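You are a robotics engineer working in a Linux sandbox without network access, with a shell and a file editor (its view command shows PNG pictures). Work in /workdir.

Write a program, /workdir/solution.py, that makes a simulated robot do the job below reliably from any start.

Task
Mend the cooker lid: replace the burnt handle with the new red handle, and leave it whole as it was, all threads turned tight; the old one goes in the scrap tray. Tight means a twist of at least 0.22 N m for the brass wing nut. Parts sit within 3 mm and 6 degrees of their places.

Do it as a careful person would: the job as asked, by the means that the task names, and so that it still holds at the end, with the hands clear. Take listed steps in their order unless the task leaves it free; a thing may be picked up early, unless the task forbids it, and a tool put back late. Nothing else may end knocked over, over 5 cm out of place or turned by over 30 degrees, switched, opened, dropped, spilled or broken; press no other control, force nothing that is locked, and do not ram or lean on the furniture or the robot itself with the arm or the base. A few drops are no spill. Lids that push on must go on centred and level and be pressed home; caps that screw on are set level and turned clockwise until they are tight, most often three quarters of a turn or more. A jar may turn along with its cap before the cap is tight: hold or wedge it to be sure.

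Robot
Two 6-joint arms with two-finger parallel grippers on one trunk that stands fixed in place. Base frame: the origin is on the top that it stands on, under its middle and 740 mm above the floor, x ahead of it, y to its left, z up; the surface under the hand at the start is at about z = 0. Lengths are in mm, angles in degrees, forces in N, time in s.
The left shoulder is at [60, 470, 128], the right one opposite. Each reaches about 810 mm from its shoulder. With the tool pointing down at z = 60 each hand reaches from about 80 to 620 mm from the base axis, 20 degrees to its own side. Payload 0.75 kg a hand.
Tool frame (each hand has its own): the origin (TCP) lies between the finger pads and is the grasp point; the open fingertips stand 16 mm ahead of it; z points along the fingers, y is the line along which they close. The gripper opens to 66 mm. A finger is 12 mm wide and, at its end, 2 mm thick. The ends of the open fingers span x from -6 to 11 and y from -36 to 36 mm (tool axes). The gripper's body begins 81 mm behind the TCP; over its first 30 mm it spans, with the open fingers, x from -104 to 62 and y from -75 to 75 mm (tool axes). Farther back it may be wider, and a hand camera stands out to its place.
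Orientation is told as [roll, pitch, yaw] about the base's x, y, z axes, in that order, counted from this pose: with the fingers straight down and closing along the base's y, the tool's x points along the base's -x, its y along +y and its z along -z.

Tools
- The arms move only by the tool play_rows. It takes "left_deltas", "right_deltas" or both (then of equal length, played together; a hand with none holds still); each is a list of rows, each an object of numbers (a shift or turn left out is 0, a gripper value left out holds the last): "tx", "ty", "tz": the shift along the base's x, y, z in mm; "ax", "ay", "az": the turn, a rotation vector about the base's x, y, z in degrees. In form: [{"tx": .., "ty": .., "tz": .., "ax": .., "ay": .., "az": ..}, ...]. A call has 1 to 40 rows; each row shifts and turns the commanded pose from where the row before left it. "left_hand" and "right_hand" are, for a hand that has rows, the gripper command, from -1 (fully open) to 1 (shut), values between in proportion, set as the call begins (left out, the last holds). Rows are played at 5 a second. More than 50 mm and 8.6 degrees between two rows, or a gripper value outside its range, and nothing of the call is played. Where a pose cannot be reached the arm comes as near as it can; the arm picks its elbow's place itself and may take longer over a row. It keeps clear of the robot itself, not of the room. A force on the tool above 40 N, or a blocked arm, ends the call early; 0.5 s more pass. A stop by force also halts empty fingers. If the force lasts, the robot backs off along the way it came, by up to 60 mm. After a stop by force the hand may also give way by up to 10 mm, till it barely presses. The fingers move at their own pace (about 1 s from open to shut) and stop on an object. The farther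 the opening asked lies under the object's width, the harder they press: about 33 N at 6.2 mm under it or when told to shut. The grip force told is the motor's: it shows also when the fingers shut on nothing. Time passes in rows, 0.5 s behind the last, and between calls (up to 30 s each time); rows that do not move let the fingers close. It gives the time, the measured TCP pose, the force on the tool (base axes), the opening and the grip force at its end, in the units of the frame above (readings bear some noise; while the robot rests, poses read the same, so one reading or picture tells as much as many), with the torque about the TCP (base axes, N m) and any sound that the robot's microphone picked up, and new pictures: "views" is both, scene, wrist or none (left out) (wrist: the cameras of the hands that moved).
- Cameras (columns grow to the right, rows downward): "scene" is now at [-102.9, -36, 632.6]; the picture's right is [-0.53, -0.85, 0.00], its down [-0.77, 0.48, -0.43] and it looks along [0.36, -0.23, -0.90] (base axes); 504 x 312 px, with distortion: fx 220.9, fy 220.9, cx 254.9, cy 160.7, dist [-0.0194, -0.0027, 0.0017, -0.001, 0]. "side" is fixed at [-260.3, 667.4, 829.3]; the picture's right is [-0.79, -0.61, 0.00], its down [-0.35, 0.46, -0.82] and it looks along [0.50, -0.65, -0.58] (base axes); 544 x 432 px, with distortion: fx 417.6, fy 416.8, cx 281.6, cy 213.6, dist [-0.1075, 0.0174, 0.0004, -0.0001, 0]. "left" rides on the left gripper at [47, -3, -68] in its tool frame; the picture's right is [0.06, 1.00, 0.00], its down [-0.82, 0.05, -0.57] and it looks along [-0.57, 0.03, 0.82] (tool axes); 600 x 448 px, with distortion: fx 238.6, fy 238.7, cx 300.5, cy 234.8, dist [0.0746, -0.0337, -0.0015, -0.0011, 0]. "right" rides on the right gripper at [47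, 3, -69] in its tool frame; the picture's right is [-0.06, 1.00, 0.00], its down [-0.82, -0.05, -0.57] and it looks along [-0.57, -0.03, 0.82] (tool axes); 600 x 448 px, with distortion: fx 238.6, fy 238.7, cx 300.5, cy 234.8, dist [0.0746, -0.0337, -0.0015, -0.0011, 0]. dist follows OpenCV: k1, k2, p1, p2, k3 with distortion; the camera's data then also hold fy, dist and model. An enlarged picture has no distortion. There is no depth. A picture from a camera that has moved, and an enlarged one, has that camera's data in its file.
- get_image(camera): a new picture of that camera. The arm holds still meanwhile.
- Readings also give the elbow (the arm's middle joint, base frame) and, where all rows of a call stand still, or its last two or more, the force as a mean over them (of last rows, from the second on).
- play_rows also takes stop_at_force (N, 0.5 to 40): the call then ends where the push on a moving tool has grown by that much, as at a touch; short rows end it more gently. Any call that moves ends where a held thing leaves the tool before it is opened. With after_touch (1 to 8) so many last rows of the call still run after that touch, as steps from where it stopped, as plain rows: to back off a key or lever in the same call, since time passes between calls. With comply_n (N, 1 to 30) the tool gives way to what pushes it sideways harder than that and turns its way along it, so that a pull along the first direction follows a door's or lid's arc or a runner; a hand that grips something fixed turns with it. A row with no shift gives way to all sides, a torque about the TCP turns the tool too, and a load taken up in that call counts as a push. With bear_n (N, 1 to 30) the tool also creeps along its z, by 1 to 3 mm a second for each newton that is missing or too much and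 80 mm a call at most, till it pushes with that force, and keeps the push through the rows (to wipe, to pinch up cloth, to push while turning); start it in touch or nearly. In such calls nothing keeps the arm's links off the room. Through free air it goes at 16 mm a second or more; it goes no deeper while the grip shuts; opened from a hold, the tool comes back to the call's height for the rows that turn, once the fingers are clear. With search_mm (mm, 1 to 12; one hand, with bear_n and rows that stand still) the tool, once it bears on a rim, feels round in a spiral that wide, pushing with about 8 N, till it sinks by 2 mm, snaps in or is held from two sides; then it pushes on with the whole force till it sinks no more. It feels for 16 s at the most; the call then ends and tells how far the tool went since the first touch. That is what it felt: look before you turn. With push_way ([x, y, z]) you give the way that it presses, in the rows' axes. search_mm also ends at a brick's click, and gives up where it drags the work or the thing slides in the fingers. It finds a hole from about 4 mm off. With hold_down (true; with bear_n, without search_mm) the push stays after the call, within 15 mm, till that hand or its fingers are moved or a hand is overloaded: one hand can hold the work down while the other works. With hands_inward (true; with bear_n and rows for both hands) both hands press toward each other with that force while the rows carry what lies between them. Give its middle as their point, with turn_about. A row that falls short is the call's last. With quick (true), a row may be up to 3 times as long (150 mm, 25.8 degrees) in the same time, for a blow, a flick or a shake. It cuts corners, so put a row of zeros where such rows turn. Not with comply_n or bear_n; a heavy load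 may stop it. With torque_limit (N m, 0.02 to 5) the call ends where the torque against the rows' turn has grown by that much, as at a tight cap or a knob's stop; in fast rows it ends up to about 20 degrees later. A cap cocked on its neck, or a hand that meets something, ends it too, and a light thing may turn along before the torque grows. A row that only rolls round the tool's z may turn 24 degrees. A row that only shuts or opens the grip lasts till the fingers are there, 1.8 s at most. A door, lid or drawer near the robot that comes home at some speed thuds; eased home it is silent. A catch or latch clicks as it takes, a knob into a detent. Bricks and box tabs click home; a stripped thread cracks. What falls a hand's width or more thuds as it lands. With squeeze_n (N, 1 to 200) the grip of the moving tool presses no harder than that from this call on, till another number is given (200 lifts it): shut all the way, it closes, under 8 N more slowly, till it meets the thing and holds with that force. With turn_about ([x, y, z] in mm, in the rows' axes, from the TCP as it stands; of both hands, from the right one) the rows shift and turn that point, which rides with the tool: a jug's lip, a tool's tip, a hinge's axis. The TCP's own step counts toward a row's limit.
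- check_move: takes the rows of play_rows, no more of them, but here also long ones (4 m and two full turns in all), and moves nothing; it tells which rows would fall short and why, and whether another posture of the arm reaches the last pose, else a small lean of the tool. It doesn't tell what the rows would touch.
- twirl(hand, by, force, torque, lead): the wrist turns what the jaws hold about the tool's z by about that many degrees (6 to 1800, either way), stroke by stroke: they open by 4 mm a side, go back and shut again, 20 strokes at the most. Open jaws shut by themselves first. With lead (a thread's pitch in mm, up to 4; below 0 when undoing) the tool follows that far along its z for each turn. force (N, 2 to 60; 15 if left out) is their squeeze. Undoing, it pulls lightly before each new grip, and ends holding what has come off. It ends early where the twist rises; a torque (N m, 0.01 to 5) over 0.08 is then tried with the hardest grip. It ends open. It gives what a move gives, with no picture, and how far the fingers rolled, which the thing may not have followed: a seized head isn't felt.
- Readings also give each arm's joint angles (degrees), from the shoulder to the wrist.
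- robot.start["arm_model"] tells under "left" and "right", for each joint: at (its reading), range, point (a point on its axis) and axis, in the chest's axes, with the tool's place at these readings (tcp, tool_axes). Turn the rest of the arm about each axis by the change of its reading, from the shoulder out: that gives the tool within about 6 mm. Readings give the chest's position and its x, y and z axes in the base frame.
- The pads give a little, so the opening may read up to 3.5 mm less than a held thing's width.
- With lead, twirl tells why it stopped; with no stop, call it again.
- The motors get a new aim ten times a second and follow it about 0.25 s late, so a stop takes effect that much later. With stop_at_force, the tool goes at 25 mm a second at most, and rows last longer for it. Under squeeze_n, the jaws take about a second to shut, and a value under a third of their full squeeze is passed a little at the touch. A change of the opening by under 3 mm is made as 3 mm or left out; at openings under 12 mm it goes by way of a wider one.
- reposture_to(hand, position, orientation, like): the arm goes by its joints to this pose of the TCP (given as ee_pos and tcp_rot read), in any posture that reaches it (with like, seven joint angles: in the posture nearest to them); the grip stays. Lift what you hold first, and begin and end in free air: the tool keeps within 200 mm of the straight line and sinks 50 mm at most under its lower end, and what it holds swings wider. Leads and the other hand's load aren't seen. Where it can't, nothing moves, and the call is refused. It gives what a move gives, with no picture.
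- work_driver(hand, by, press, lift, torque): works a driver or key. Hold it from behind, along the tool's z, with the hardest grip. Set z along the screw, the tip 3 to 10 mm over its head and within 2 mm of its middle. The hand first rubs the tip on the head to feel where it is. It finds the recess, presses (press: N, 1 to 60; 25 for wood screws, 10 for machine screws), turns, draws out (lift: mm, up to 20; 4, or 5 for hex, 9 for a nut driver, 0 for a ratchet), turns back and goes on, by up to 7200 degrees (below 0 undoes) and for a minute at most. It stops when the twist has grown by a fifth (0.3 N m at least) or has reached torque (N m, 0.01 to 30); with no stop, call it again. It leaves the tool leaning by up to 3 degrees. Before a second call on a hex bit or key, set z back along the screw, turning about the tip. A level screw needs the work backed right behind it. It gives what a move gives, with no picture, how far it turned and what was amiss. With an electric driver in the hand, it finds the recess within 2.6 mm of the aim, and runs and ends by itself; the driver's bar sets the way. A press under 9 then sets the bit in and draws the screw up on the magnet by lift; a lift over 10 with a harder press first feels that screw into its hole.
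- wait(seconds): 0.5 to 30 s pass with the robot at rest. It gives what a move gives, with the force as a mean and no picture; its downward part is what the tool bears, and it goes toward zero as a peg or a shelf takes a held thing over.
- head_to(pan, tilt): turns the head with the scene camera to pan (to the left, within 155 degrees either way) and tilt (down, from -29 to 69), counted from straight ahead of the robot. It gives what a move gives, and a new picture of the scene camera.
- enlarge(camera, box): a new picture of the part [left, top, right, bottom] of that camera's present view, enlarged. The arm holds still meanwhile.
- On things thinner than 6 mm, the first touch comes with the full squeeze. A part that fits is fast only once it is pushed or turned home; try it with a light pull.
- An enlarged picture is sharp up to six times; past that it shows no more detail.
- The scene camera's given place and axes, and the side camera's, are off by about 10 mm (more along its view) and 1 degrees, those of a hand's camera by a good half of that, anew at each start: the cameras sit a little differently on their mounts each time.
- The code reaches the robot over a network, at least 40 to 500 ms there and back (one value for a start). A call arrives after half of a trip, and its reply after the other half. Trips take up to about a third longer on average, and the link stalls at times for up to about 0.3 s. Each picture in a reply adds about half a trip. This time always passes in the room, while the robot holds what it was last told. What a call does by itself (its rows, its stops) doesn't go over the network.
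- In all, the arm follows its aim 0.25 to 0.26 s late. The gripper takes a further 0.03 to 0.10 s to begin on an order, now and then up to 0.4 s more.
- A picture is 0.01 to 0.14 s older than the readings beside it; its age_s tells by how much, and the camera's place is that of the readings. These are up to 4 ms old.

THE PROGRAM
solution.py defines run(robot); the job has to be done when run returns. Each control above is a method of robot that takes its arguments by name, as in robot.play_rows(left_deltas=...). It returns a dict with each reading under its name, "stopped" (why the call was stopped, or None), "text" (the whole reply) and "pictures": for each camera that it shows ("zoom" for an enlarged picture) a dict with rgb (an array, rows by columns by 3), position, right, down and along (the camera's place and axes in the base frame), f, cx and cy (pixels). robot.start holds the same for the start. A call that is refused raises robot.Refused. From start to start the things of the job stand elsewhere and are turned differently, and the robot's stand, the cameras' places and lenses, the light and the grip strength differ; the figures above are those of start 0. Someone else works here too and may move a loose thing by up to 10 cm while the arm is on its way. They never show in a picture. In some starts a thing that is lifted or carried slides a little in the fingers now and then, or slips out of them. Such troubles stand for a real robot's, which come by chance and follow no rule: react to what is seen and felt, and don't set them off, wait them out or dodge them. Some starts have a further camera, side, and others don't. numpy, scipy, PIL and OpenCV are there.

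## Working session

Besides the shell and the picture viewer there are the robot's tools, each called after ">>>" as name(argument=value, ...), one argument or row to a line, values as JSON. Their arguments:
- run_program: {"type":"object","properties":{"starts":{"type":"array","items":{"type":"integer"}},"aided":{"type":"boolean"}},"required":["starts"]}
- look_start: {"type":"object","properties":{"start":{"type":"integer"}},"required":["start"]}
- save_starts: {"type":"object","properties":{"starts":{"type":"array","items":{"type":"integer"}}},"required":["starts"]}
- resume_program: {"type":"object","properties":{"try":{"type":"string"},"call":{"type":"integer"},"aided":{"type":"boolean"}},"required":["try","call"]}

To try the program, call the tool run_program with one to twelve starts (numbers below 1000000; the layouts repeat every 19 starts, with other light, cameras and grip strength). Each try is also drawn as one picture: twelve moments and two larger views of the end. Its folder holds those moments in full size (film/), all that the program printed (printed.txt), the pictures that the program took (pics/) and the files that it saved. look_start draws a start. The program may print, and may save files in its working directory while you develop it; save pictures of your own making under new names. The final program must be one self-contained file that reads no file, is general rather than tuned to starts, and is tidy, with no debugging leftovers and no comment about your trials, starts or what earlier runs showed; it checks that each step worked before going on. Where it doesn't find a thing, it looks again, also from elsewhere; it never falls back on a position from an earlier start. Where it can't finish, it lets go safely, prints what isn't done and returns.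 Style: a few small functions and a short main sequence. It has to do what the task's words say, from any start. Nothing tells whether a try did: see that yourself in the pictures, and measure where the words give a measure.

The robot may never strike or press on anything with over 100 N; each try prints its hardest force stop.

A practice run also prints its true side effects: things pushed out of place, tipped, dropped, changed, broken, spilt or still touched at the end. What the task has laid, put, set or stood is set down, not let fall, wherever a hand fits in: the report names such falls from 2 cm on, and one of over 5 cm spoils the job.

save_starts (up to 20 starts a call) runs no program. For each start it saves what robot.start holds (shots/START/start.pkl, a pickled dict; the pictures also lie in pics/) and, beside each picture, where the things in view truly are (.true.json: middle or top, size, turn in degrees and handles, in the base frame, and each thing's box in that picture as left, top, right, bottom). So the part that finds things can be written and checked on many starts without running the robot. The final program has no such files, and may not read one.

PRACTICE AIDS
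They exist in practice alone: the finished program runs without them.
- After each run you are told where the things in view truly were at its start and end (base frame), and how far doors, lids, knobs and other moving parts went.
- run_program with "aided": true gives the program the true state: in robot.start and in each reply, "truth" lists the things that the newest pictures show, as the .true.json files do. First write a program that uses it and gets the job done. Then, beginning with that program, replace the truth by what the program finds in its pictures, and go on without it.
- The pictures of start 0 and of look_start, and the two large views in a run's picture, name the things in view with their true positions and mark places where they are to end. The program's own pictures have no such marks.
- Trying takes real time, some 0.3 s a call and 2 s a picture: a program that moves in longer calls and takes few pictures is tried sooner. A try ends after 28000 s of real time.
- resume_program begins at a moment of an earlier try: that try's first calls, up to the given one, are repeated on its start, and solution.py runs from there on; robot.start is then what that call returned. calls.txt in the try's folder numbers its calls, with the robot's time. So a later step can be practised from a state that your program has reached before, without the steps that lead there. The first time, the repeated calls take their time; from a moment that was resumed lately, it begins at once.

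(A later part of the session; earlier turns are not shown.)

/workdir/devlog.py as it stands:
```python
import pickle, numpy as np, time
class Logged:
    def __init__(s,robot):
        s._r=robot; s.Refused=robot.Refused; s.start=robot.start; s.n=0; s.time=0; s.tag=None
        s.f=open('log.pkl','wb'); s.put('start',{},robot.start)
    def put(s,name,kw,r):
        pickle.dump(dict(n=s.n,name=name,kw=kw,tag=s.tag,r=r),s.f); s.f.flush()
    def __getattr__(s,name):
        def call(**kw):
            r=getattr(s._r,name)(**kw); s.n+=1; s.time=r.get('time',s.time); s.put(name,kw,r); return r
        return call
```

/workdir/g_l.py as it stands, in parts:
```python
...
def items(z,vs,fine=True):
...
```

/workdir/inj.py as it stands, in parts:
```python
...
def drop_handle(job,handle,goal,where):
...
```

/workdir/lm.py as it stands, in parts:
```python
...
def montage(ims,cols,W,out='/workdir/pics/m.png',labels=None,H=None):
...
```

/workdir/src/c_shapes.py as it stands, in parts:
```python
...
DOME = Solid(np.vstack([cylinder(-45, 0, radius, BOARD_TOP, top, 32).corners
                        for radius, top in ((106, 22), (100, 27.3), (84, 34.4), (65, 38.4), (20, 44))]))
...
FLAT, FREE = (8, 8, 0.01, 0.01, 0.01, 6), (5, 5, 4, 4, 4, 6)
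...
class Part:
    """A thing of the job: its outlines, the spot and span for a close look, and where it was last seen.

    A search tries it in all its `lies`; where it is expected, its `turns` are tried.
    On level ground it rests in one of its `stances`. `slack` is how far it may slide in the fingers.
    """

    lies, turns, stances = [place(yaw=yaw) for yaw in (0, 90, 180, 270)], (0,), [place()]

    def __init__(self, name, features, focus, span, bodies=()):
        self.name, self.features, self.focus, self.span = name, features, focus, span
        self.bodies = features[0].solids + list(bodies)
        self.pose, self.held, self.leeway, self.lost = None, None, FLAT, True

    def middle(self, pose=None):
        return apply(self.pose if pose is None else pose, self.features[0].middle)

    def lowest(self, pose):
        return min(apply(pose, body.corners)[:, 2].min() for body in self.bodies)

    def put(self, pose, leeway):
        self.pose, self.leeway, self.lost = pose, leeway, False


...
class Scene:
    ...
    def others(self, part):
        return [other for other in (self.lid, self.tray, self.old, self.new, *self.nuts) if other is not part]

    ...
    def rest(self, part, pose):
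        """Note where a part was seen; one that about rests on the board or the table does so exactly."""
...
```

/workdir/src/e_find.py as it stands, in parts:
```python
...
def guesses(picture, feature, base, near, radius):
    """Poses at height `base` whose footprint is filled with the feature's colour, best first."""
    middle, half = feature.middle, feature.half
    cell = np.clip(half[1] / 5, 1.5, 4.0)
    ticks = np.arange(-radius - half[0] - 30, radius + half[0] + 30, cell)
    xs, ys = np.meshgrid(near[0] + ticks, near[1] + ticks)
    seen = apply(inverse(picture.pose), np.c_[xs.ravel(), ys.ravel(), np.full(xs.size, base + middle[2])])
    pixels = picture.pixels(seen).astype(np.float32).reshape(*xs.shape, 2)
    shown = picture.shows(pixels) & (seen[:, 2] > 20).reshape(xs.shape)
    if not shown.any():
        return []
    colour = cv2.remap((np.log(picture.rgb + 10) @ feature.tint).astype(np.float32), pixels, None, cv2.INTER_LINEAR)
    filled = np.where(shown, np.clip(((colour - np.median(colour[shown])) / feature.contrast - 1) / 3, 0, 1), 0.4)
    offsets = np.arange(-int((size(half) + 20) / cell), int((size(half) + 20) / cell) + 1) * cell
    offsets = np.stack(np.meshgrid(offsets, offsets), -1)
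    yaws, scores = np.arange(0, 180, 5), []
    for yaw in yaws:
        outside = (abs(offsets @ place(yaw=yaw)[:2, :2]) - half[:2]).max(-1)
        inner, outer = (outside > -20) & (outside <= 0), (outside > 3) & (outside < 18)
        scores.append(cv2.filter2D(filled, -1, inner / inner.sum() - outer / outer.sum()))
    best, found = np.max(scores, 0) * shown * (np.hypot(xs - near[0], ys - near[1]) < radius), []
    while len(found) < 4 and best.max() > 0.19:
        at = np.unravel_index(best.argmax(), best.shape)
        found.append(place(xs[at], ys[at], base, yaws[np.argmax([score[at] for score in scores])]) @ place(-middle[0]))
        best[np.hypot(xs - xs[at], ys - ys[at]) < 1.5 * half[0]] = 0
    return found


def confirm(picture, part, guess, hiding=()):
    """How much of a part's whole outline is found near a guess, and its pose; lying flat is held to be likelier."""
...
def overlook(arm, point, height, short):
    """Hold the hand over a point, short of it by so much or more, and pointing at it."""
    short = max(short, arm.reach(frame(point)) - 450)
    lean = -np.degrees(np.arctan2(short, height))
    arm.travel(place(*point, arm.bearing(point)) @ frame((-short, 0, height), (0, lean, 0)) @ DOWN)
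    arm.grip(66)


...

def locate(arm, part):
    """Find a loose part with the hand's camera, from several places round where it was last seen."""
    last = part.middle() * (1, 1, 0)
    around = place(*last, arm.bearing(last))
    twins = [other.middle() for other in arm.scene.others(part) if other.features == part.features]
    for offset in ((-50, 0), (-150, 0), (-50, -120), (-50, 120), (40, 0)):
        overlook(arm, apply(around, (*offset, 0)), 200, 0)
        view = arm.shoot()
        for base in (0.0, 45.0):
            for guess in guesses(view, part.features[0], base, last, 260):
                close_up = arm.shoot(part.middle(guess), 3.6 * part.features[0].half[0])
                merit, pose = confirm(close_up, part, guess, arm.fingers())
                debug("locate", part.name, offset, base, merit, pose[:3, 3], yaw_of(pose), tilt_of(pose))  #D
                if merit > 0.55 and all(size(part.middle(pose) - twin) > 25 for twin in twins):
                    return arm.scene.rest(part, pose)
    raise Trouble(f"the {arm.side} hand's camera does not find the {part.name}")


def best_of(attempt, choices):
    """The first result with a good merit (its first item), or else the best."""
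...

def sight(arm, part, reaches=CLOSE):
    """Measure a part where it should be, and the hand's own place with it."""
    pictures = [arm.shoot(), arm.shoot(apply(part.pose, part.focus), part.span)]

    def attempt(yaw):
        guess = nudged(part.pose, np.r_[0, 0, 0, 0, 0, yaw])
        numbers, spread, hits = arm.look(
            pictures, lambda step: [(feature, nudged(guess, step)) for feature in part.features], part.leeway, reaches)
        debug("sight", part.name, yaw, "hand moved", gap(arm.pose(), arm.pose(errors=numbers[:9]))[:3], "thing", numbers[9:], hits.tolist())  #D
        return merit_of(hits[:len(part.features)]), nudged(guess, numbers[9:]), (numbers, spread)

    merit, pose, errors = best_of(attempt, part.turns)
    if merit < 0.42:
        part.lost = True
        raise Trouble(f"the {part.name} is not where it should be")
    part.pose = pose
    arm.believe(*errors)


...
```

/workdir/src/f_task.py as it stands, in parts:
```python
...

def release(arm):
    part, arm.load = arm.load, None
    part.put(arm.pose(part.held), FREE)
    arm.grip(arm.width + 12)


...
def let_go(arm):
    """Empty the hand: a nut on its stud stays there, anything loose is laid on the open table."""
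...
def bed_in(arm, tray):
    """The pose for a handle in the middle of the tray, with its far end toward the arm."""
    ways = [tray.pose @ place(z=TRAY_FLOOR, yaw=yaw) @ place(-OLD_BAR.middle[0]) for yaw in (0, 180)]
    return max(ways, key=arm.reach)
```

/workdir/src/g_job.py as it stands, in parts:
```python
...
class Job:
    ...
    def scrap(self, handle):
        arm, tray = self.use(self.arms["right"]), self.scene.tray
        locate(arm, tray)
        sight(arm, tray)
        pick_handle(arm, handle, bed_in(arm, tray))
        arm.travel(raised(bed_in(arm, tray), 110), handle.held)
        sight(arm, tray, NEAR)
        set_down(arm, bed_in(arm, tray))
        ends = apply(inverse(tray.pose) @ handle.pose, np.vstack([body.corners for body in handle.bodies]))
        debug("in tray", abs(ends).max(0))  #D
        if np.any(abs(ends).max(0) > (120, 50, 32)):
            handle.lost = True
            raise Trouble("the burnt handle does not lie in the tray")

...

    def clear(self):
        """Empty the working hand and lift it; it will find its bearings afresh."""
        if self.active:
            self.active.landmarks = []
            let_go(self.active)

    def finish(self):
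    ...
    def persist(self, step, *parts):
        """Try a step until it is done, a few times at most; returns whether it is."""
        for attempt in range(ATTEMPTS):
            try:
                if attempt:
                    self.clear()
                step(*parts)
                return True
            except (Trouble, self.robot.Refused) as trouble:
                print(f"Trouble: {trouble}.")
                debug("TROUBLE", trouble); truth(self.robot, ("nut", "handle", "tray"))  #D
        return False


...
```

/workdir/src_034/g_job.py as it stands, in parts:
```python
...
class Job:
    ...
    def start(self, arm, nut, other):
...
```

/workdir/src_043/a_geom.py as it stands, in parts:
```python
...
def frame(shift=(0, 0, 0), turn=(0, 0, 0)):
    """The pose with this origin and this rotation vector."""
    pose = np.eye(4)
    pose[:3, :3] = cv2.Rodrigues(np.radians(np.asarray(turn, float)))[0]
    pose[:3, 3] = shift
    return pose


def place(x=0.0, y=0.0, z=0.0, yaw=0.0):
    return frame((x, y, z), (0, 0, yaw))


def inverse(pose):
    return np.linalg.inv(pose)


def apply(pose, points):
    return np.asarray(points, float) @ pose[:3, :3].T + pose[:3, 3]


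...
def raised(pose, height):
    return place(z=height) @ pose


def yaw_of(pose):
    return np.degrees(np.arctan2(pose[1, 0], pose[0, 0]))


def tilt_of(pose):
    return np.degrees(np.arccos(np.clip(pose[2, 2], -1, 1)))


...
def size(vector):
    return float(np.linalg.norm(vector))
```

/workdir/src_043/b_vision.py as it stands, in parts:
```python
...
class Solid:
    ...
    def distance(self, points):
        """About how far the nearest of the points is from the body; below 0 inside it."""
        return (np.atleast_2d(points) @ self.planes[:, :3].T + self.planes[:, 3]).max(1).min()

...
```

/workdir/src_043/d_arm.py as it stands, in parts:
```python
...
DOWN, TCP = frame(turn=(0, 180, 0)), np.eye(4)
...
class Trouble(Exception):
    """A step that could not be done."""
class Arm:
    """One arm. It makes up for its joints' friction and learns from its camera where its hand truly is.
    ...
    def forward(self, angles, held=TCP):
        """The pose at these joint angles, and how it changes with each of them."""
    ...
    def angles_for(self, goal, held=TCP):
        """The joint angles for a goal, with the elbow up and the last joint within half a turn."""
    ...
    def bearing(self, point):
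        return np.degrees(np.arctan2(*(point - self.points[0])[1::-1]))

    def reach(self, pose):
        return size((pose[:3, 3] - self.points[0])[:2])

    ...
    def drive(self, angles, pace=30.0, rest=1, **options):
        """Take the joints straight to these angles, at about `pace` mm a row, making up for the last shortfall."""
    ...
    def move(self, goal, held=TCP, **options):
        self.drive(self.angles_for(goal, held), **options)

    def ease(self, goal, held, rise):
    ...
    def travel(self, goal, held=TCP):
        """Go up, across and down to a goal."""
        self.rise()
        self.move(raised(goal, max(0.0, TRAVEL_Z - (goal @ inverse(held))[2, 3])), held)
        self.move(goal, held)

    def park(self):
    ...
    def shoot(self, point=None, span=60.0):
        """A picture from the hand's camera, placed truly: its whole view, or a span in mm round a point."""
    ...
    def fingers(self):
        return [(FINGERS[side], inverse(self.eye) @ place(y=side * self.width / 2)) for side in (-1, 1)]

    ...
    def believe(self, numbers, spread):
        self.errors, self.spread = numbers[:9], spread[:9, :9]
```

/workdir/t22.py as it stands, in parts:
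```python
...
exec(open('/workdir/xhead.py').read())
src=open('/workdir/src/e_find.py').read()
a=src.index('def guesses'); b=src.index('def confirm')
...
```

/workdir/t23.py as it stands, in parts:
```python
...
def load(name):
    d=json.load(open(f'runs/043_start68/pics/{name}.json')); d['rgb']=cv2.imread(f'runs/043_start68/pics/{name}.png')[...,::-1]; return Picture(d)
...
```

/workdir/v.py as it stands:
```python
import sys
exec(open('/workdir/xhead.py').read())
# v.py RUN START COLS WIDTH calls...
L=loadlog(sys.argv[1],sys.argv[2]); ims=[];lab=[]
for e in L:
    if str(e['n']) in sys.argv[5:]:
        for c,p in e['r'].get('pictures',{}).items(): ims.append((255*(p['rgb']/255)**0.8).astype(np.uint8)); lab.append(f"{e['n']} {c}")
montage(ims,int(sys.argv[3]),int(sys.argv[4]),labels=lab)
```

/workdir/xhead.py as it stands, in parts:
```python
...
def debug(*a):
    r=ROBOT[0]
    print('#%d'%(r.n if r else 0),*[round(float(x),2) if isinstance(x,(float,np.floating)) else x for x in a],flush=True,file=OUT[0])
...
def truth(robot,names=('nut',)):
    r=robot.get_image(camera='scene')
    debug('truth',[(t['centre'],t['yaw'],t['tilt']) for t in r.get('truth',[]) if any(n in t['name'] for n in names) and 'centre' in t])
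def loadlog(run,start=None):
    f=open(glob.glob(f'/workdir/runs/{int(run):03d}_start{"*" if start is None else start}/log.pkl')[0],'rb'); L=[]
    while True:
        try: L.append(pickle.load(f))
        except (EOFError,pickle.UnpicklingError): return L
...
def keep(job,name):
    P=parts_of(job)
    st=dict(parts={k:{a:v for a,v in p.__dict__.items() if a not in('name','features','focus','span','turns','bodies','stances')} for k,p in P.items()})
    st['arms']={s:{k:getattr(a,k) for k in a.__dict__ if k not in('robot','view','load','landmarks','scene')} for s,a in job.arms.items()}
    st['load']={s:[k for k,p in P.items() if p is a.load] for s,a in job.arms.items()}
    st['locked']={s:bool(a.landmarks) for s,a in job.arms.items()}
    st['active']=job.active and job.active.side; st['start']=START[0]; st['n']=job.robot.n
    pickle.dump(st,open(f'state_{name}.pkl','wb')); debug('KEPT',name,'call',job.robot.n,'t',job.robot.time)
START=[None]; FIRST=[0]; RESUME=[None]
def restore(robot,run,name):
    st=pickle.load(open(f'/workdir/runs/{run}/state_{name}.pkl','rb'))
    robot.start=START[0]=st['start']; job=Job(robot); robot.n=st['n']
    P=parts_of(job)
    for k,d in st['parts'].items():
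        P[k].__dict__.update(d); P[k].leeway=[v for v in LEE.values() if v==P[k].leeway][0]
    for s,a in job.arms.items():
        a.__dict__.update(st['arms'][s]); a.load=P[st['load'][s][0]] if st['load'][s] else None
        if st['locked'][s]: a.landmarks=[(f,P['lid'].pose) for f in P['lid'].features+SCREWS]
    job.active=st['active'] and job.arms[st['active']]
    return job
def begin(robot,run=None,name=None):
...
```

```bash
cd /workdir; grep -v "sank\|settled" runs/044_start49/dbg.txt | cut -c1-200 | sed -n 8,60p
```

```text
#414 sight burnt handle 0 hand moved [-0.05 -0.21 -0.07] thing [ 0. -0. -0.  0.  0. -0.] [[151, 161], [54, 105], [31, 36], [10, 28], [14, 28], [9, 14], [10, 14]]
#417 gripped burnt handle 50.0 width 27.0 [-0.94 -0.71  0.5  -0.51  0.24  0.56]
#421 in hand burnt handle 0 27.0 [ 0.45  0.67 -0.48 -0.85  0.19  0.65] [[82, 86], [70, 76]]
#432 truth [([165.0, -136.0, 8.0], 135.0, 0), ([303.0, -74.0, 8.0], -103.0, 0)]
#441 lock on (0, 0) [[72, 90], [18, 18], [2, 14], [2, 14], [0, 0], [14, 14]] [-0.22 -0.62  0.48  2.05 -0.59  1.35  1.77 -2.32 -0.85]
#448 locate scrap tray (-50, 0) 0.0 0.73 [ 458.62 -164.25   -4.44] 117.73 0.47
#451 sight scrap tray 0 hand moved [-0.53 -0.3   3.52] thing [-0.82  0.57 -0.   -0.   -0.   -0.02] [[141, 160], [0, 3], [0, 0], [0, 0], [0, 0], [0, 0], [0, 0]]
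#458 locate burnt handle (-50, 0) 0.0 -0.0 [205.46 282.45   1.04] -83.49 0.0
#459 locate burnt handle (-50, 0) 0.0 -0.01 [478.29  19.18   0.  ] 35.0 0.0
#460 locate burnt handle (-50, 0) 0.0 0.55 [321.13   1.17   3.31] -103.01 0.17
#461 locate burnt handle (-50, 0) 0.0 0.44 [437.03  99.33  14.05] -179.38 0.17
#462 locate burnt handle (-50, 0) 45.0 -0.01 [218.19 106.04  45.  ] 95.0 0.0
#463 locate burnt handle (-50, 0) 45.0 0.02 [415.27 -26.59  51.11] 36.77 0.19
#464 locate burnt handle (-50, 0) 45.0 0.44 [261.9   76.74  37.15] 0.56 0.37
#465 locate burnt handle (-50, 0) 45.0 0.57 [416.13 441.04 -16.24] -107.54 24.31
#465 grip (75, 0) 13.75
#468 stopped stopped in row 4 (right hand): the force on the tool passed its limit at 50 N (the readings are from after the stop); the commanded pose is now the measured one
#468 TROUBLE the right arm was stopped (stopped in row 4 (right hand): the force on the tool passed its limit at 50 N (the readings are from after the stop); the commanded pose is now the measured one
#469 truth [([165.0, -136.0, 8.0], 135.0, 0), ([427.0, 333.0, 24.0], -34.0, 0), ([273.0, 105.0, 24.0], -34.0, 0), ([303.0, -74.0, 8.0], -103.0, 0), ([455.0, -165.0, 15.0], -63.0, 0)]
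#479 lock on (0, 0) [[76, 94], [18, 18], [3, 14], [2, 14], [7, 8], [14, 14]] [-0.28 -0.64  0.17  2.09 -0.02  1.28  1.36 -2.06 -0.88]
#486 locate scrap tray (-50, 0) 0.0 0.75 [ 457.03 -165.13   -2.99] 117.74 0.39
#489 sight scrap tray 0 hand moved [-0.44 -0.19  2.39] thing [-0.86  0.25 -0.   -0.   -0.    0.04] [[141, 162], [0, 3], [0, 0], [0, 0], [0, 0], [0, 0], [0, 0]]
#489 grip (75, 0) 13.68
#492 stopped stopped in row 4 (right hand): the force on the tool passed its limit at 62 N (the readings are from after the stop); the commanded pose is now the measured one
#492 TROUBLE the right arm was stopped (stopped in row 4 (right hand): the force on the tool passed its limit at 62 N (the readings are from after the stop); the commanded pose is now the measured one
#493 truth [([165.0, -136.0, 8.0], 135.0, 0), ([427.0, 333.0, 24.0], -34.0, 0), ([273.0, 105.0, 24.0], -34.0, 0), ([303.0, -74.0, 8.0], -103.0, 0), ([455.0, -165.0, 15.0], -63.0, 0)]
#503 lock on (0, 0) [[76, 93], [18, 18], [3, 14], [2, 14], [5, 5], [14, 14]] [-0.29 -0.73  0.08  2.18  0.16  1.27  1.51 -1.67 -1.57]
#510 locate scrap tray (-50, 0) 0.0 0.75 [ 456.34 -164.29   -2.09] 117.79 0.41
#513 sight scrap tray 0 hand moved [-0.23 -0.32  1.73] thing [-0.52 -0.35 -0.    0.    0.   -0.06] [[142, 162], [0, 2], [0, 0], [0, 0], [0, 0], [0, 0], [0, 0]]
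#513 grip (75, 0) 13.66
#516 stopped stopped in row 6 (right hand): the force on the tool passed its limit at 40 N (the readings are from after the stop); the commanded pose is now the measured one
#516 TROUBLE the right arm was stopped (stopped in row 6 (right hand): the force on the tool passed its limit at 40 N (the readings are from after the stop); the commanded pose is now the measured one
#517 truth [([165.0, -136.0, 8.0], 135.0, 0), ([427.0, 333.0, 24.0], -34.0, 0), ([273.0, 105.0, 24.0], -34.0, 0), ([303.0, -74.0, 8.0], -103.0, 0), ([455.0, -165.0, 15.0], -63.0, 0)]
#518 truth [([303.0, -74.0, 8.0], -103.0, 0), ([455.0, -165.0, 15.0], -63.0, 0)]
#518 INJECT [ 380. -300.   60.]
#518 grip (75, 0) 13.66
#522 stopped stopped in row 3 (right hand): the force on the tool passed its limit at 50 N (the readings are from after the stop); the commanded pose is now the measured one
```

View /workdir/runs/044_start49/film.png

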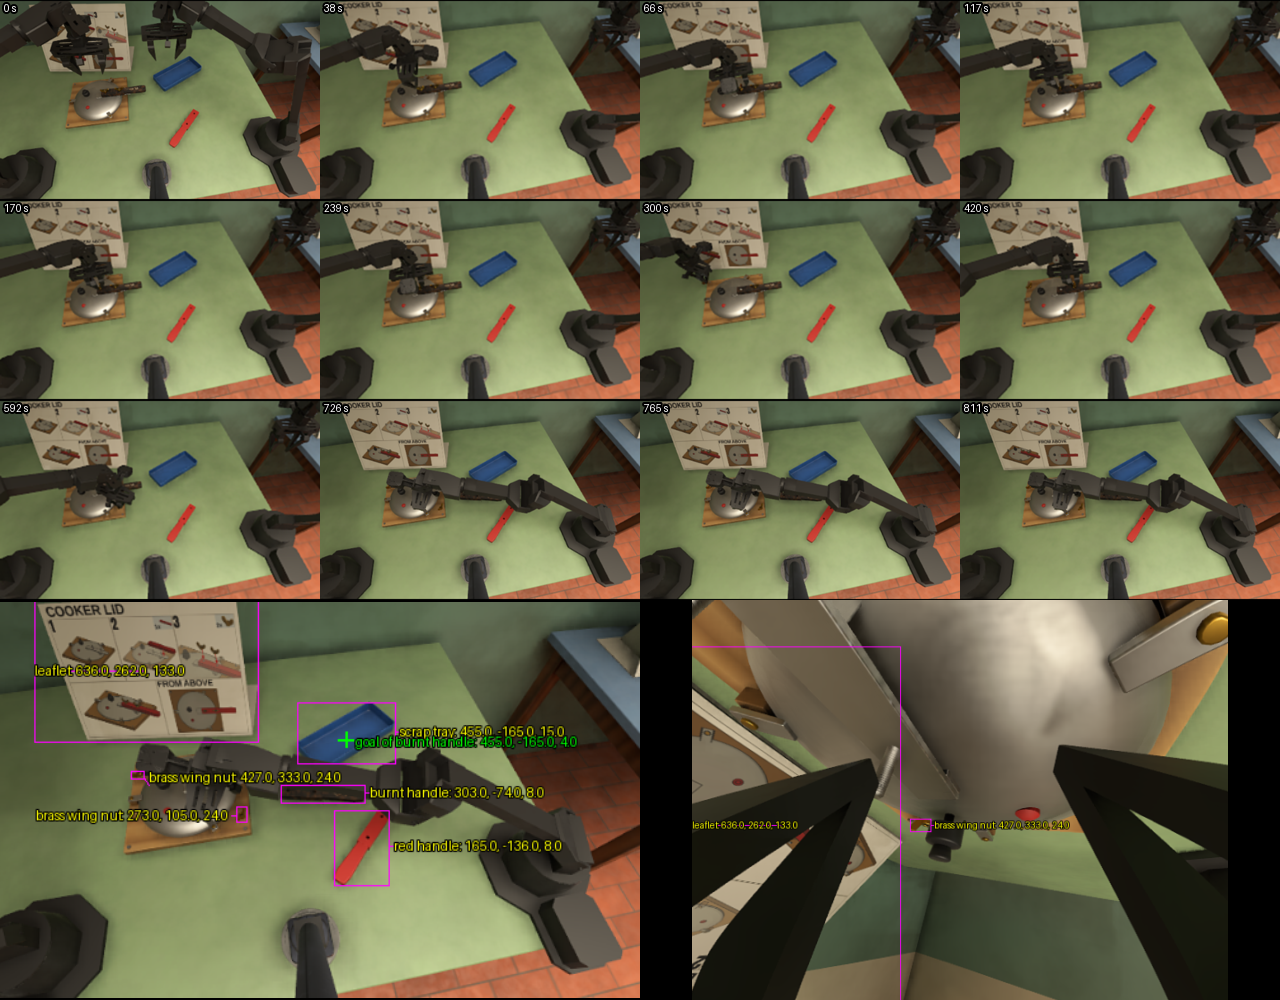

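```bash
cd /workdir; python3 - <<'E'
def sub(f,a,b):
    s=open(f).read(); assert s.count(a)==1,(f,a,s.count(a)); open(f,'w').write(s.replace(a,b))
s=open('src/e_find.py').read()
a=s.index('def locate('); b=s.index('def sight(')
s=s[:a]+'''def best_of(attempt, choices, good=0.6):
    """The first result with a good merit (its first item), or else the best."""
    results = []
    for choice in choices:
        results.append(attempt(choice))
        if results[-1][0] > good:
            break
    return max(results, key=lambda result: result[0], default=(0, None))


def plausible(arm, part, pose):
    """Whether a part could lie so: at the table's height, outside the lid, apart from its twin and within reach."""
    middle = part.middle(pose)
    twins = [other.middle() for other in arm.scene.others(part) if other.features == part.features]
    return (-15 < part.lowest(pose) < 85 and DOME.distance(apply(inverse(arm.scene.lid.pose), middle)) > -8
            and all(size(middle - twin) > 25 for twin in twins) and arm.reach(frame(middle)) < 720)


def locate(arm, part):
    """Find a loose part with the hand's camera, from several places round where it was last sure to be."""
    if part.sure:
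        part.last, part.sure = part.middle() * (1, 1, 0), False
    around, feature = place(*part.last, arm.bearing(part.last)), part.features[0]

    def weigh(guess):
        merit, pose = confirm(arm.shoot(part.middle(guess), 3.6 * feature.half[0]), part, guess, arm.fingers())
        debug("locate", part.name, merit, plausible(arm, part, pose), pose[:3, 3], yaw_of(pose), tilt_of(pose))  #D
        return merit * plausible(arm, part, pose), pose

    def attempt(offset):
        overlook(arm, apply(around, (*offset, 0)), 200, 0)
        view = arm.shoot()
        debug("view", offset)  #D
        return best_of(weigh, [guess for base in (0, 45) for guess in guesses(view, feature, base, part.last, 260)], 0.7)

    merit, pose = best_of(attempt, ((-20, 0), (-120, 0), (-40, -120), (-40, 120), (60, 0)), 0.7)
    if merit < 0.5:
        raise Trouble(f"the {arm.side} hand's camera does not find the {part.name}")
    arm.scene.rest(part, pose)


'''+s[b:]
open('src/e_find.py','w').write(s)
sub('src/e_find.py','    part.pose = pose\n    arm.believe(*errors)','    part.pose, part.sure = pose, True\n    arm.believe(*errors)')
sub('src/e_find.py','np.full(xs.size, base + middle[2])','np.full(xs.size, base + middle[2])')
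sub('src/c_shapes.py','''        self.pose, self.held, self.leeway, self.lost = None, None, FLAT, True
''','''        self.pose, self.held, self.leeway = None, None, FLAT
        self.lost, self.sure, self.last = True, True, None
''')
sub('src/c_shapes.py','''`slack` is how far it may slide in the fingers.
''','''`slack` is how far it may slide in the fingers.
    What a search finds is not `sure` before a close look; until then, searches begin at the `last` sure place.
''')
sub('src/g_job.py','''            handle.lost = True
            raise Trouble("the burnt''','''            raise Trouble("the burnt''')
sub('src/g_job.py','''    def clear(self):
        """Empty the working hand and lift it; it will find its bearings afresh."""
        if self.active:
            self.active.landmarks = []
            let_go(self.active)
''','''    def clear(self, *parts):
        """Empty the working hand and lift it; it will find its bearings afresh, and these parts if they are loose."""
        if self.active:
            self.active.landmarks = []
            let_go(self.active)
        for part in parts:
            part.lost |= part.leeway in (FLAT, FREE)
''')
sub('src/g_job.py','''                if attempt:
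                    self.clear()''','''                if attempt:
                    self.clear(*parts)''')
sub('src/f_task.py','''        release(arm)
        part.lost = True
''','''        release(arm)
''')
sub('src/d_arm.py','''        self.drive(self.angles_for(goal, held), **options)
''','''        angles = self.angles_for(goal, held)
        miss = gap(frame(self.errors[6:]) @ self.forward(angles + self.errors[:6], held)[0], goal)
        if size(miss) > 1: debug("REACH", miss)  #D
        if size(miss) > 15:
            raise Trouble(f"a place is beyond the {self.side} arm's reach")
        self.drive(angles, **options)
''')
sub('src/d_arm.py','''[2, 3])), held)
        self.move(goal, held)
''','''[2, 3])), held)
        self.move(goal, held, pace=18)
''')
E
sed -i 's/^def restore(robot,run,name):/&/' xhead.py; python3 build.py /tmp/s.py; awk 'length>120' /tmp/s.py
cat > t24.py <<'E'
exec(open('/workdir/xhead.py').read())
st=pickle.load(open('shots/0/start.pkl','rb'))
class R: start=st
arm=Arm(R,'right',None)
for z in (20,85,135,190):
    out=[]
    for r in (520,540,560,580,600,620,650):
        g=place(*arm.points[0,:2],0,50)@place(r,0,z)@DOWN; a=arm.angles_for(g); out.append('%d:%.0f(e%.0f)'%(r,size(gap(arm.forward(a)[0],g)),a[2]))
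    print(z,*out)
E
python3 t24.py
```

```text
1297 lines
        return best_of(weigh, [guess for base in (0, 45) for guess in guesses(view, feature, base, part.last, 260)], 0.7)
20 520:0(e70) 540:0(e62) 560:0(e52) 580:0(e40) 600:0(e11) 620:13(e23) 650:30(e20)
85 520:0(e64) 540:0(e55) 560:0(e44) 580:0(e26) 600:9(e21) 620:20(e17) 650:34(e16)
135 520:0(e56) 540:0(e46) 560:0(e31) 580:4(e17) 600:16(e14) 620:21(e13) 650:28(e13)
190 520:0(e43) 540:0(e27) 560:8(e3) 580:19(e-2) 600:30(e2) 620:40(e3) 650:56(e3)
```

```bash
cd /workdir; python3 - <<'E'
def sub(f,a,b):
    s=open(f).read(); assert s.count(a)==1,(f,a,s.count(a)); open(f,'w').write(s.replace(a,b))
sub('src/e_find.py','''        return best_of(weigh, [guess for base in (0, 45) for guess in guesses(view, feature, base, part.last, 260)], 0.7)
''','''        found = [guess for base in (0.0, 45.0) for guess in guesses(view, feature, base, part.last, 260)]
        return best_of(weigh, found, 0.7)
''')
E
cat solution.py | head -3
```

```text
exec(open('/workdir/xhead.py').read()); exec(open('/workdir/inj.py').read())
ATTEMPTS=3
def run(robot):
```

>>> resume_program(
  try="041_start49",
  call=375,
  aided=true,
)

```text
start 49: the program crashed; ended at 1076 s after 402 calls; force stops 0; side effects: pc burnt is still touched; picture: runs/045_start49/film.png
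truly, at the start (base frame, mm): red handle middle [165.0, -136.0, 8.0], turned 135.0 degrees; brass wing nut middle [350.0, 175.0, 76.0], turned -90.0 degrees; brass wing nut middle [350.0, 115.0, 76.0], turned -90.0 degrees; burnt handle middle [350.0, 98.0, 58.0], turned -90.0 degrees; scrap top [455.0, -165.0, 4.0], turned -63.0 degrees; scrap tray middle [455.0, -165.0, 15.0], turned -63.0 degrees; leaflet middle [636.0, 262.0, 133.0], turned -98.0 degrees
truly, at the end (base frame, mm): red handle middle [165.0, -136.0, 8.0], turned 135.0 degrees; brass wing nut middle [427.0, 333.0, 24.0], turned -34.0 degrees; brass wing nut middle [273.0, 105.0, 24.0], turned -34.0 degrees; burnt handle middle [230.0, -271.0, 186.0], turned -91.0 degrees; scrap top [456.0, -164.0, 4.0], turned -63.0 degrees; scrap tray middle [456.0, -164.0, 15.0], turned -63.0 degrees; leaflet middle [636.0, 262.0, 133.0], turned -98.0 degrees
scrap True 525
scrap True 640
scrap True 751
Traceback (most recent call last):
  File "solution.py", line 8, in run
    job.use(arm); drop_handle(job,s.old,bed_in(arm,s.tray),where); s.old.pose=place(*told)@s.old.pose
                  ~~~~~~~~~~~^^^^^^^^^^^^^^^^^^^^^^^^^^^^^^^^^^^^
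  File "<string>", line 15, in drop_handle
  File "/workdir/src/d_arm.py", line 212, in travel
    self.move(raised(goal, max(0.0, TRAVEL_Z - (goal @ inverse(held))[2, 3])), held)
    ~~~~~~~~~^^^^^^^^^^^^^^^^^^^^^^^^^^^^^^^^^^^^^^^^^^^^^^^^^^^^^^^^^^^^^^^^^^^^^^^
  File "/workdir/src/d_arm.py", line 147, in move
    raise Trouble(f"a place is beyond the {self.side} arm's reach")
<run_path>.Trouble: a place is beyond the right arm's reach
```

```bash
cd /workdir; grep "INJECT\|locate\|view\|truth\|TROUBLE\|REACH\|grip (\|in tray" runs/045_start49/dbg.txt | cut -c1-170
```

```text
#399 view (-20, 0)
#400 locate scrap tray 0.78 True [ 459.66 -167.09   -5.59] 117.29 0.34
#403 INJECT [325.   0.  50.]
#403 grip (105, 25) 3.5
#435 truth [([165.0, -136.0, 8.0], 135.0, 0), ([299.0, -71.0, 8.0], -110.0, 0)]
#450 view (-20, 0)
#451 locate scrap tray 0.79 True [ 459.4  -166.54   -3.51] 117.5 0.23
#460 view (-20, 0)
#461 locate burnt handle 0.01 False [217.85 227.18  -0.12] 83.77 0.01
#462 locate burnt handle -0.0 False [622.13 148.83   4.11] -137.94 0.01
#463 locate burnt handle 0.46 True [439.83  94.68  12.35] -179.0 0.68
#464 locate burnt handle 0.47 True [327.5   -3.03   3.05] -110.22 0.11
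#465 locate burnt handle 0.03 True [212.72 281.59  44.05] -83.35 0.03
#466 locate burnt handle -0.01 True [463.02  20.6   45.  ] 35.0 0.0
#467 locate burnt handle 0.45 True [286.5   89.36  13.81] -0.29 10.29
#468 locate burnt handle 1.31 False [387.94 330.49  17.46] -110.77 24.47
#474 view (-120, 0)
#475 locate burnt handle -0.01 True [193.5   72.92   0.  ] 95.0 0.0
#476 locate burnt handle 0.04 True [379.26 -54.45  18.15] 26.81 0.12
#477 locate burnt handle 0.78 True [326.59  -5.87   5.57] -110.25 0.49
#477 grip (75, 0) 0.0
#525 in tray [94.95 17.87 16.  ]
#526 truth [([453.0, -167.0, 12.0], -63.0, 0), ([455.0, -165.0, 15.0], -63.0, 0)]
#526 INJECT [ 380. -300.   60.]
#526 grip (75, 0) 19.0
#556 truth [([165.0, -136.0, 8.0], 135.0, 0), ([311.0, -339.0, 8.0], -157.0, 0)]
#571 view (-20, 0)
#572 locate scrap tray 0.79 True [ 458.93 -164.18   -6.94] 117.87 0.41
#581 view (-20, 0)
#582 locate burnt handle -0.01 True [ 398.93 -162.35    0.  ] 55.0 0.0
#583 locate burnt handle -0.01 True [ 667.07 -404.44    0.  ] 175.0 0.0
#584 locate burnt handle 0.3 False [ 559.31 -586.63  -30.5 ] 179.7 0.18
#585 locate burnt handle 0.43 True [ 387.47 -305.01    4.47] -156.05 0.2
#586 locate burnt handle -0.01 True [ 392.65 -181.19   45.  ] 55.0 0.0
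#587 locate burnt handle -0.01 True [ 645.09 -398.16   45.  ] 175.0 0.0
#588 locate burnt handle 0.25 True [ 514.32 -529.78   35.44] 179.2 0.12
#594 view (-120, 0)
#595 locate burnt handle -0.01 True [ 582.29 -448.4     0.  ] 175.0 0.0
#596 locate burnt handle -0.01 True [ 311.01 -203.17    0.  ] 55.0 0.0
#597 locate burnt handle 0.81 True [ 384.13 -305.78    4.15] -155.89 0.46
#597 grip (75, 0) 0.0
#640 in tray [96.22 16.97 16.  ]
#641 truth [([454.0, -167.0, 12.0], -63.0, 0), ([456.0, -165.0, 15.0], -63.0, 0)]
#641 INJECT [395.54 -48.81  54.  ]
#641 grip (75, 0) 19.0
#672 truth [([165.0, -136.0, 8.0], 135.0, 0), ([420.0, -120.0, 28.0], -44.0, 10)]
#688 view (-20, 0)
#689 locate scrap tray 0.77 True [ 457.62 -163.22   -4.93] 118.28 0.57
#698 view (-20, 0)
#699 locate burnt handle 0.82 True [364.05 -63.5   36.23] -43.64 9.26
#699 grip (45, 0) 1.79
#751 in tray [95.13 18.02 16.  ]
#752 truth [([451.0, -163.0, 12.0], -63.0, 0), ([456.0, -165.0, 15.0], -63.0, 0)]
#752 INJECT [375.26 154.8   85.  ]
#752 grip (75, 0) 19.0
#777 REACH [ 16.9   29.39  10.88 -10.12   5.06   1.97]
```

```bash
cd /workdir; cat > t25.py <<'E'
exec(open('/workdir/xhead.py').read())
for name,f in dict(old=OLD_BAR,nut=NUT,holes=HOLES,tray=TRAY,board=BOARD,button=BUTTON).items():
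    print(name,len(f.rim(np.array([0,0,1e4]))[0]),[len(f.rim(f.middle+300*np.array([np.cos(np.radians(e))*np.cos(a),np.cos(np.radians(e))*np.sin(a),np.sin(np.radians(e))]))[0]) for e in (60,35,15,5) for a in (0,1.57,3.14)])
E
python3 t25.py; python3 v.py 45 49 4 380 460 468 477 597
```

```text
old 111 [123, 121, 119, 115, 120, 117, 103, 118, 91, 101, 118, 83]
nut 86 [70, 78, 70, 59, 82, 59, 51, 82, 51, 47, 82, 47]
holes 48 [48, 48, 48, 48, 48, 48, 48, 48, 48, 48, 48, 48]
tray 86 [94, 94, 94, 94, 94, 94, 94, 94, 94, 94, 94, 94]
board 100 [104, 104, 104, 104, 104, 104, 104, 104, 104, 104, 104, 104]
button 18 [18, 18, 18, 18, 18, 18, 18, 18, 18, 18, 18, 18]
```

View /workdir/pics/m.png

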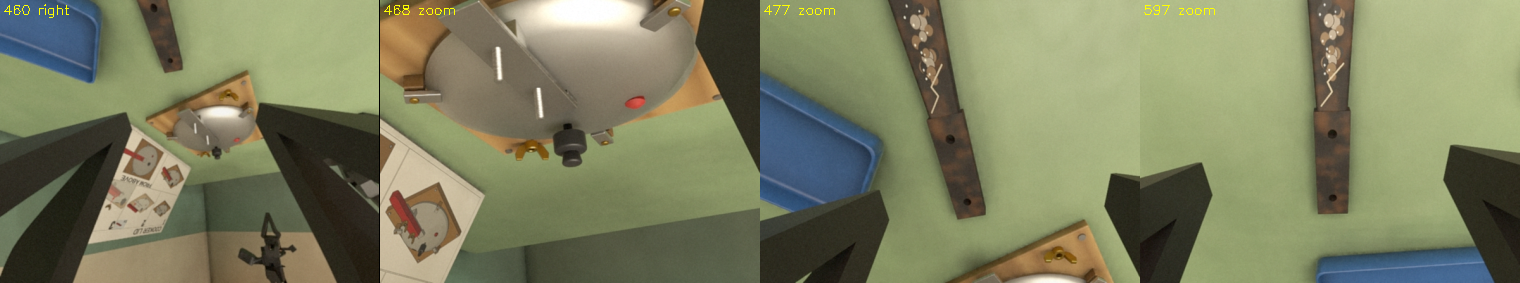

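```bash
cd /workdir; python3 - <<'E'
s=open('src/e_find.py').read()
a=s.index('def plausible('); b=s.index('def locate(')
s=s[:a]+'''def plausible(arm, part, pose):
    """Whether a fit is to be trusted: not seen end on, near the table, outside the lid, no twin and within reach."""
    middle = part.middle(pose)
    ray = middle - arm.pose(arm.eye)[:3, 3]
    twins = [other.middle() for other in arm.scene.others(part) if other.features == part.features]
    return all((abs(ray @ pose[:3, 0]) < 0.9 * size(ray),
                -15 < part.lowest(pose) < 85,
                DOME.distance(apply(inverse(arm.scene.lid.pose), middle)) > -8,
                all(size(middle - twin) > 25 for twin in twins),
                arm.reach(frame(middle)) < 720))


'''+s[b:]
open('src/e_find.py','w').write(s)
E
cat > solution.py <<'E'
exec(open('/workdir/xhead.py').read()); exec(open('/workdir/inj.py').read())
ATTEMPTS=4
def run(robot):
    job=begin(robot,'036_start40','3'); s=job.scene; seat=raised(s.lid.pose,SEAT_Z)
    arm=job.use(job.arms['right']); locate(arm,s.tray); sight(arm,s.tray)
    debug('INJECT old on lid')
    drop_handle(job,s.old,bed_in(arm,s.tray),raised(s.lid.pose@place(5,-22,0,8),86)); keep(job,'i1')
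    print('scrap',job.persist(job.scrap,s.old),job.robot.n); truth(job.robot,('burnt','tray')); keep(job,'i2')
    for k,(where,told) in enumerate(((raised(seat@place(3,-10,0,5),34),(0,0)),(place(330,-150,120,-100),(40,60)),(raised(seat@place(0,0),27),(0,0)))):
        debug('INJECT new',where[:3,3])
        job.use(arm); s.new.lost=True; drop_handle(job,s.new,seat,where); s.new.pose=place(*told)@s.new.pose; keep(job,'j%d'%k)
        ok=job.persist(job.fit,s.new); print('fit',ok,job.robot.n); truth(job.robot,('handle','tray'))
        if not ok: break
E
```

```text
(no output)
```

>>> resume_program(
  try="036_start40",
  call=401,
  aided=true,
)

```text
start 40: the program ran to its end; ended at 1603 s after 808 calls; force stops 0; side effects: none; picture: runs/046_start40/film.png
truly, at the start (base frame, mm): red handle middle [104.0, -109.0, 8.0], turned 108.0 degrees; brass wing nut middle [350.0, 75.0, 76.0], turned -90.0 degrees; brass wing nut middle [350.0, 15.0, 76.0], turned -90.0 degrees; burnt handle middle [350.0, -2.0, 58.0], turned -90.0 degrees; scrap top [342.0, -208.0, 4.0], turned 120.0 degrees; scrap tray middle [342.0, -208.0, 15.0], turned 120.0 degrees; leaflet middle [632.0, 61.0, 133.0], turned -96.0 degrees
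truly, at the end (base frame, mm): red handle middle [351.0, -1.0, 58.0], turned -90.0 degrees; brass wing nut middle [270.0, 237.0, 24.0], turned 33.0 degrees; brass wing nut middle [429.0, 236.0, 24.0], turned -33.0 degrees; burnt handle middle [265.0, -52.0, 39.0], turned -83.0 degrees; scrap top [340.0, -210.0, 4.0], turned 120.0 degrees; scrap tray middle [340.0, -210.0, 15.0], turned 120.0 degrees; leaflet middle [632.0, 61.0, 133.0], turned -96.0 degrees
Trouble: the right hand's camera does not find the burnt handle.
Trouble: the right hand's camera does not find the burnt handle.
Trouble: the right hand's camera does not find the burnt handle.
Trouble: the right hand's camera does not find the burnt handle.
scrap False 792
fit True 915
Trouble: the red handle is not where it should be.
fit True 1096
fit True 1208
```

```bash
cd /workdir; grep "INJECT\|locate\|view\|truth\|TROUBLE\|REACH\|grip (\|in tray" runs/046_start40/dbg.txt | cut -c1-150 | awk -F'[# ]' '$2<560 || $2>792' | grep -v " -0.0[0-9]* \| 0.0[0-9]* [TF]"; python3 - <<'E'
exec(open('/workdir/xhead.py').read())
L=loadlog(46,40); ns=[e['n'] for e in L if 475<e['n']<560 and e['name']=='get_image' and 'right' in e['r']['pictures']]; print(ns)
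ims=[(255*(e['r']['pictures']['right']['rgb']/255)**0.8).astype(np.uint8) for e in L if e['n'] in ns[-6:]]
montage(ims,3,450,labels=[str(n) for n in ns[-6:]])
E
```

```text
#425 view (-20, 0)
#426 locate scrap tray 0.87 True [ 347.52 -210.95   -3.4 ] 120.55 1.43
#429 INJECT old on lid
#429 grip (75, 5) 0.5
#458 truth [([104.0, -109.0, 8.0], 108.0, 0), ([266.0, -51.0, 39.0], -82.0, 89)]
#473 view (-20, 0)
#474 locate scrap tray 0.81 True [ 351.34 -212.98   -3.16] 120.41 0.75
#483 view (-20, 0)
#486 locate burnt handle 0.63 False [266.1   82.91 -88.74] -80.22 0.9
#487 locate burnt handle 0.22 False [386.45 -16.01  35.93] 42.81 29.26
#495 view (-120, 0)
#498 locate burnt handle 0.59 False [ 294.77  -59.93 -111.13] 99.85 0.74
#499 locate burnt handle 0.35 False [398.65 266.34 -11.49] -105.69 14.94
#503 locate burnt handle 0.35 True [265.13  18.32  15.56] -80.56 0.13
#509 view (-40, -120)
#511 locate burnt handle 0.46 False [250.01  42.98 -22.48] -77.83 21.15
#512 locate burnt handle 0.35 False [334.54  11.97 -11.56] 9.39 13.87
#514 locate burnt handle 0.55 False [249.31  45.15 -23.43] -77.67 21.86
#515 locate burnt handle 0.39 False [ 666.72 -120.54  -40.82] 144.73 39.7
#522 view (-40, 120)
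#523 locate burnt handle 0.67 False [278.25  42.97 -26.04] -77.53 0.11
#524 locate burnt handle 0.1 False [535.63 157.22 -62.  ] -166.45 37.83
#525 locate burnt handle 0.71 False [277.58  39.6  -23.66] -77.34 0.46
#534 view (60, 0)
#535 locate burnt handle 0.66 False [373.67 192.33  29.88] 73.48 29.33
#536 locate burnt handle 0.4 False [478.1   18.49 -24.1 ] -174.88 7.88
#537 locate burnt handle 0.22 False [696.67 -68.21 -22.52] 159.6 0.39
#538 locate burnt handle 0.56 False [260.35 149.43 -80.54] -85.14 21.21
#539 locate burnt handle 0.11 False [341.91 367.67  14.96] -62.63 0.15
#540 locate burnt handle 0.5 True [ 610.6  -113.13   23.83] 92.21 27.04
#541 locate burnt handle 0.23 False [647.8  101.85  56.98] 176.37 0.81
#542 locate burnt handle 0.35 True [271.44 -30.56  47.73] 4.43 7.33
#542 TROUBLE the right hand's camera does not find the burnt handle
#543 truth [([104.0, -109.0, 8.0], 108.0, 0), ([270.0, 237.0, 24.0], 33.0, 0), ([429.0, 236.0, 24.0], -33.0, 0), ([266.0, -51.0, 39.0], -82.0, 89), ([
#557 view (-20, 0)
#558 locate scrap tray 0.81 True [ 352.59 -214.02   -2.14] 120.23 0.6
#793 truth [([266.0, -51.0, 39.0], -82.0, 89), ([342.0, -208.0, 15.0], 120.0, 0)]
#793 INJECT new [344.07  68.15  84.  ]
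#799 view (-20, 0)
#800 locate red handle 0.95 True [ 134.57 -191.05    5.07] 108.74 1.88
#800 grip (75, 5) 0.5
#833 truth [([376.0, -98.0, 8.0], -41.0, 0), ([266.0, -52.0, 39.0], -82.0, 89)]
#848 view (-20, 0)
#849 locate red handle 0.93 True [323.81 -51.87  -0.51] -40.48 0.74
#849 grip (105, 0) 1.0
#916 truth [([351.0, -1.0, 58.0], -90.0, 0), ([266.0, -52.0, 39.0], -82.0, 89), ([341.0, -209.0, 15.0], 120.0, 0)]
#916 INJECT new [ 330. -150.  120.]
#923 view (-20, 0)
#924 locate red handle 0.74 True [355.98  75.88  50.51] -89.41 0.86
#924 grip (150, 0) 2.5
#953 truth [([359.0, -219.0, 12.0], -72.0, 0), ([265.0, -52.0, 39.0], -82.0, 89)]
#967 view (-20, 0)
#968 locate red handle 0.96 True [ 342.74 -149.47    3.94] -71.81 1.01
#968 grip (75, 5) 19.31
#1019 TROUBLE the red handle is not where it should be
#1020 truth [([361.0, -58.0, 46.0], -81.0, 24), ([270.0, 237.0, 24.0], 33.0, 0), ([429.0, 236.0, 24.0], -33.0, 0), ([265.0, -52.0, 39.0], -82.0, 89), 
#1035 view (-20, 0)
#1036 locate red handle 0.85 True [355.03  11.99  69.78] -79.92 25.09
#1036 grip (105, 25) 3.5
#1097 truth [([350.0, -1.0, 58.0], -90.0, 0), ([265.0, -52.0, 39.0], -83.0, 89), ([340.0, -210.0, 15.0], 120.0, 0)]
#1097 INJECT new [354.06  71.18  77.  ]
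#1104 view (-20, 0)
#1105 locate red handle 0.74 True [354.23  73.19  49.67] -89.1 0.93
#1105 grip (120, 0) 1.83
#1134 truth [([351.0, -1.0, 58.0], -89.0, 0), ([265.0, -52.0, 39.0], -83.0, 89)]
#1149 view (-20, 0)
#1150 locate red handle 0.76 True [353.57  74.46  48.74] -87.94 0.78
#1150 grip (150, 0) 2.5
#1209 truth [([351.0, -1.0, 58.0], -90.0, 0), ([265.0, -52.0, 39.0], -83.0, 89), ([340.0, -210.0, 15.0], 120.0, 0)]
[476, 483, 495, 509, 522, 534, 551, 557]
```

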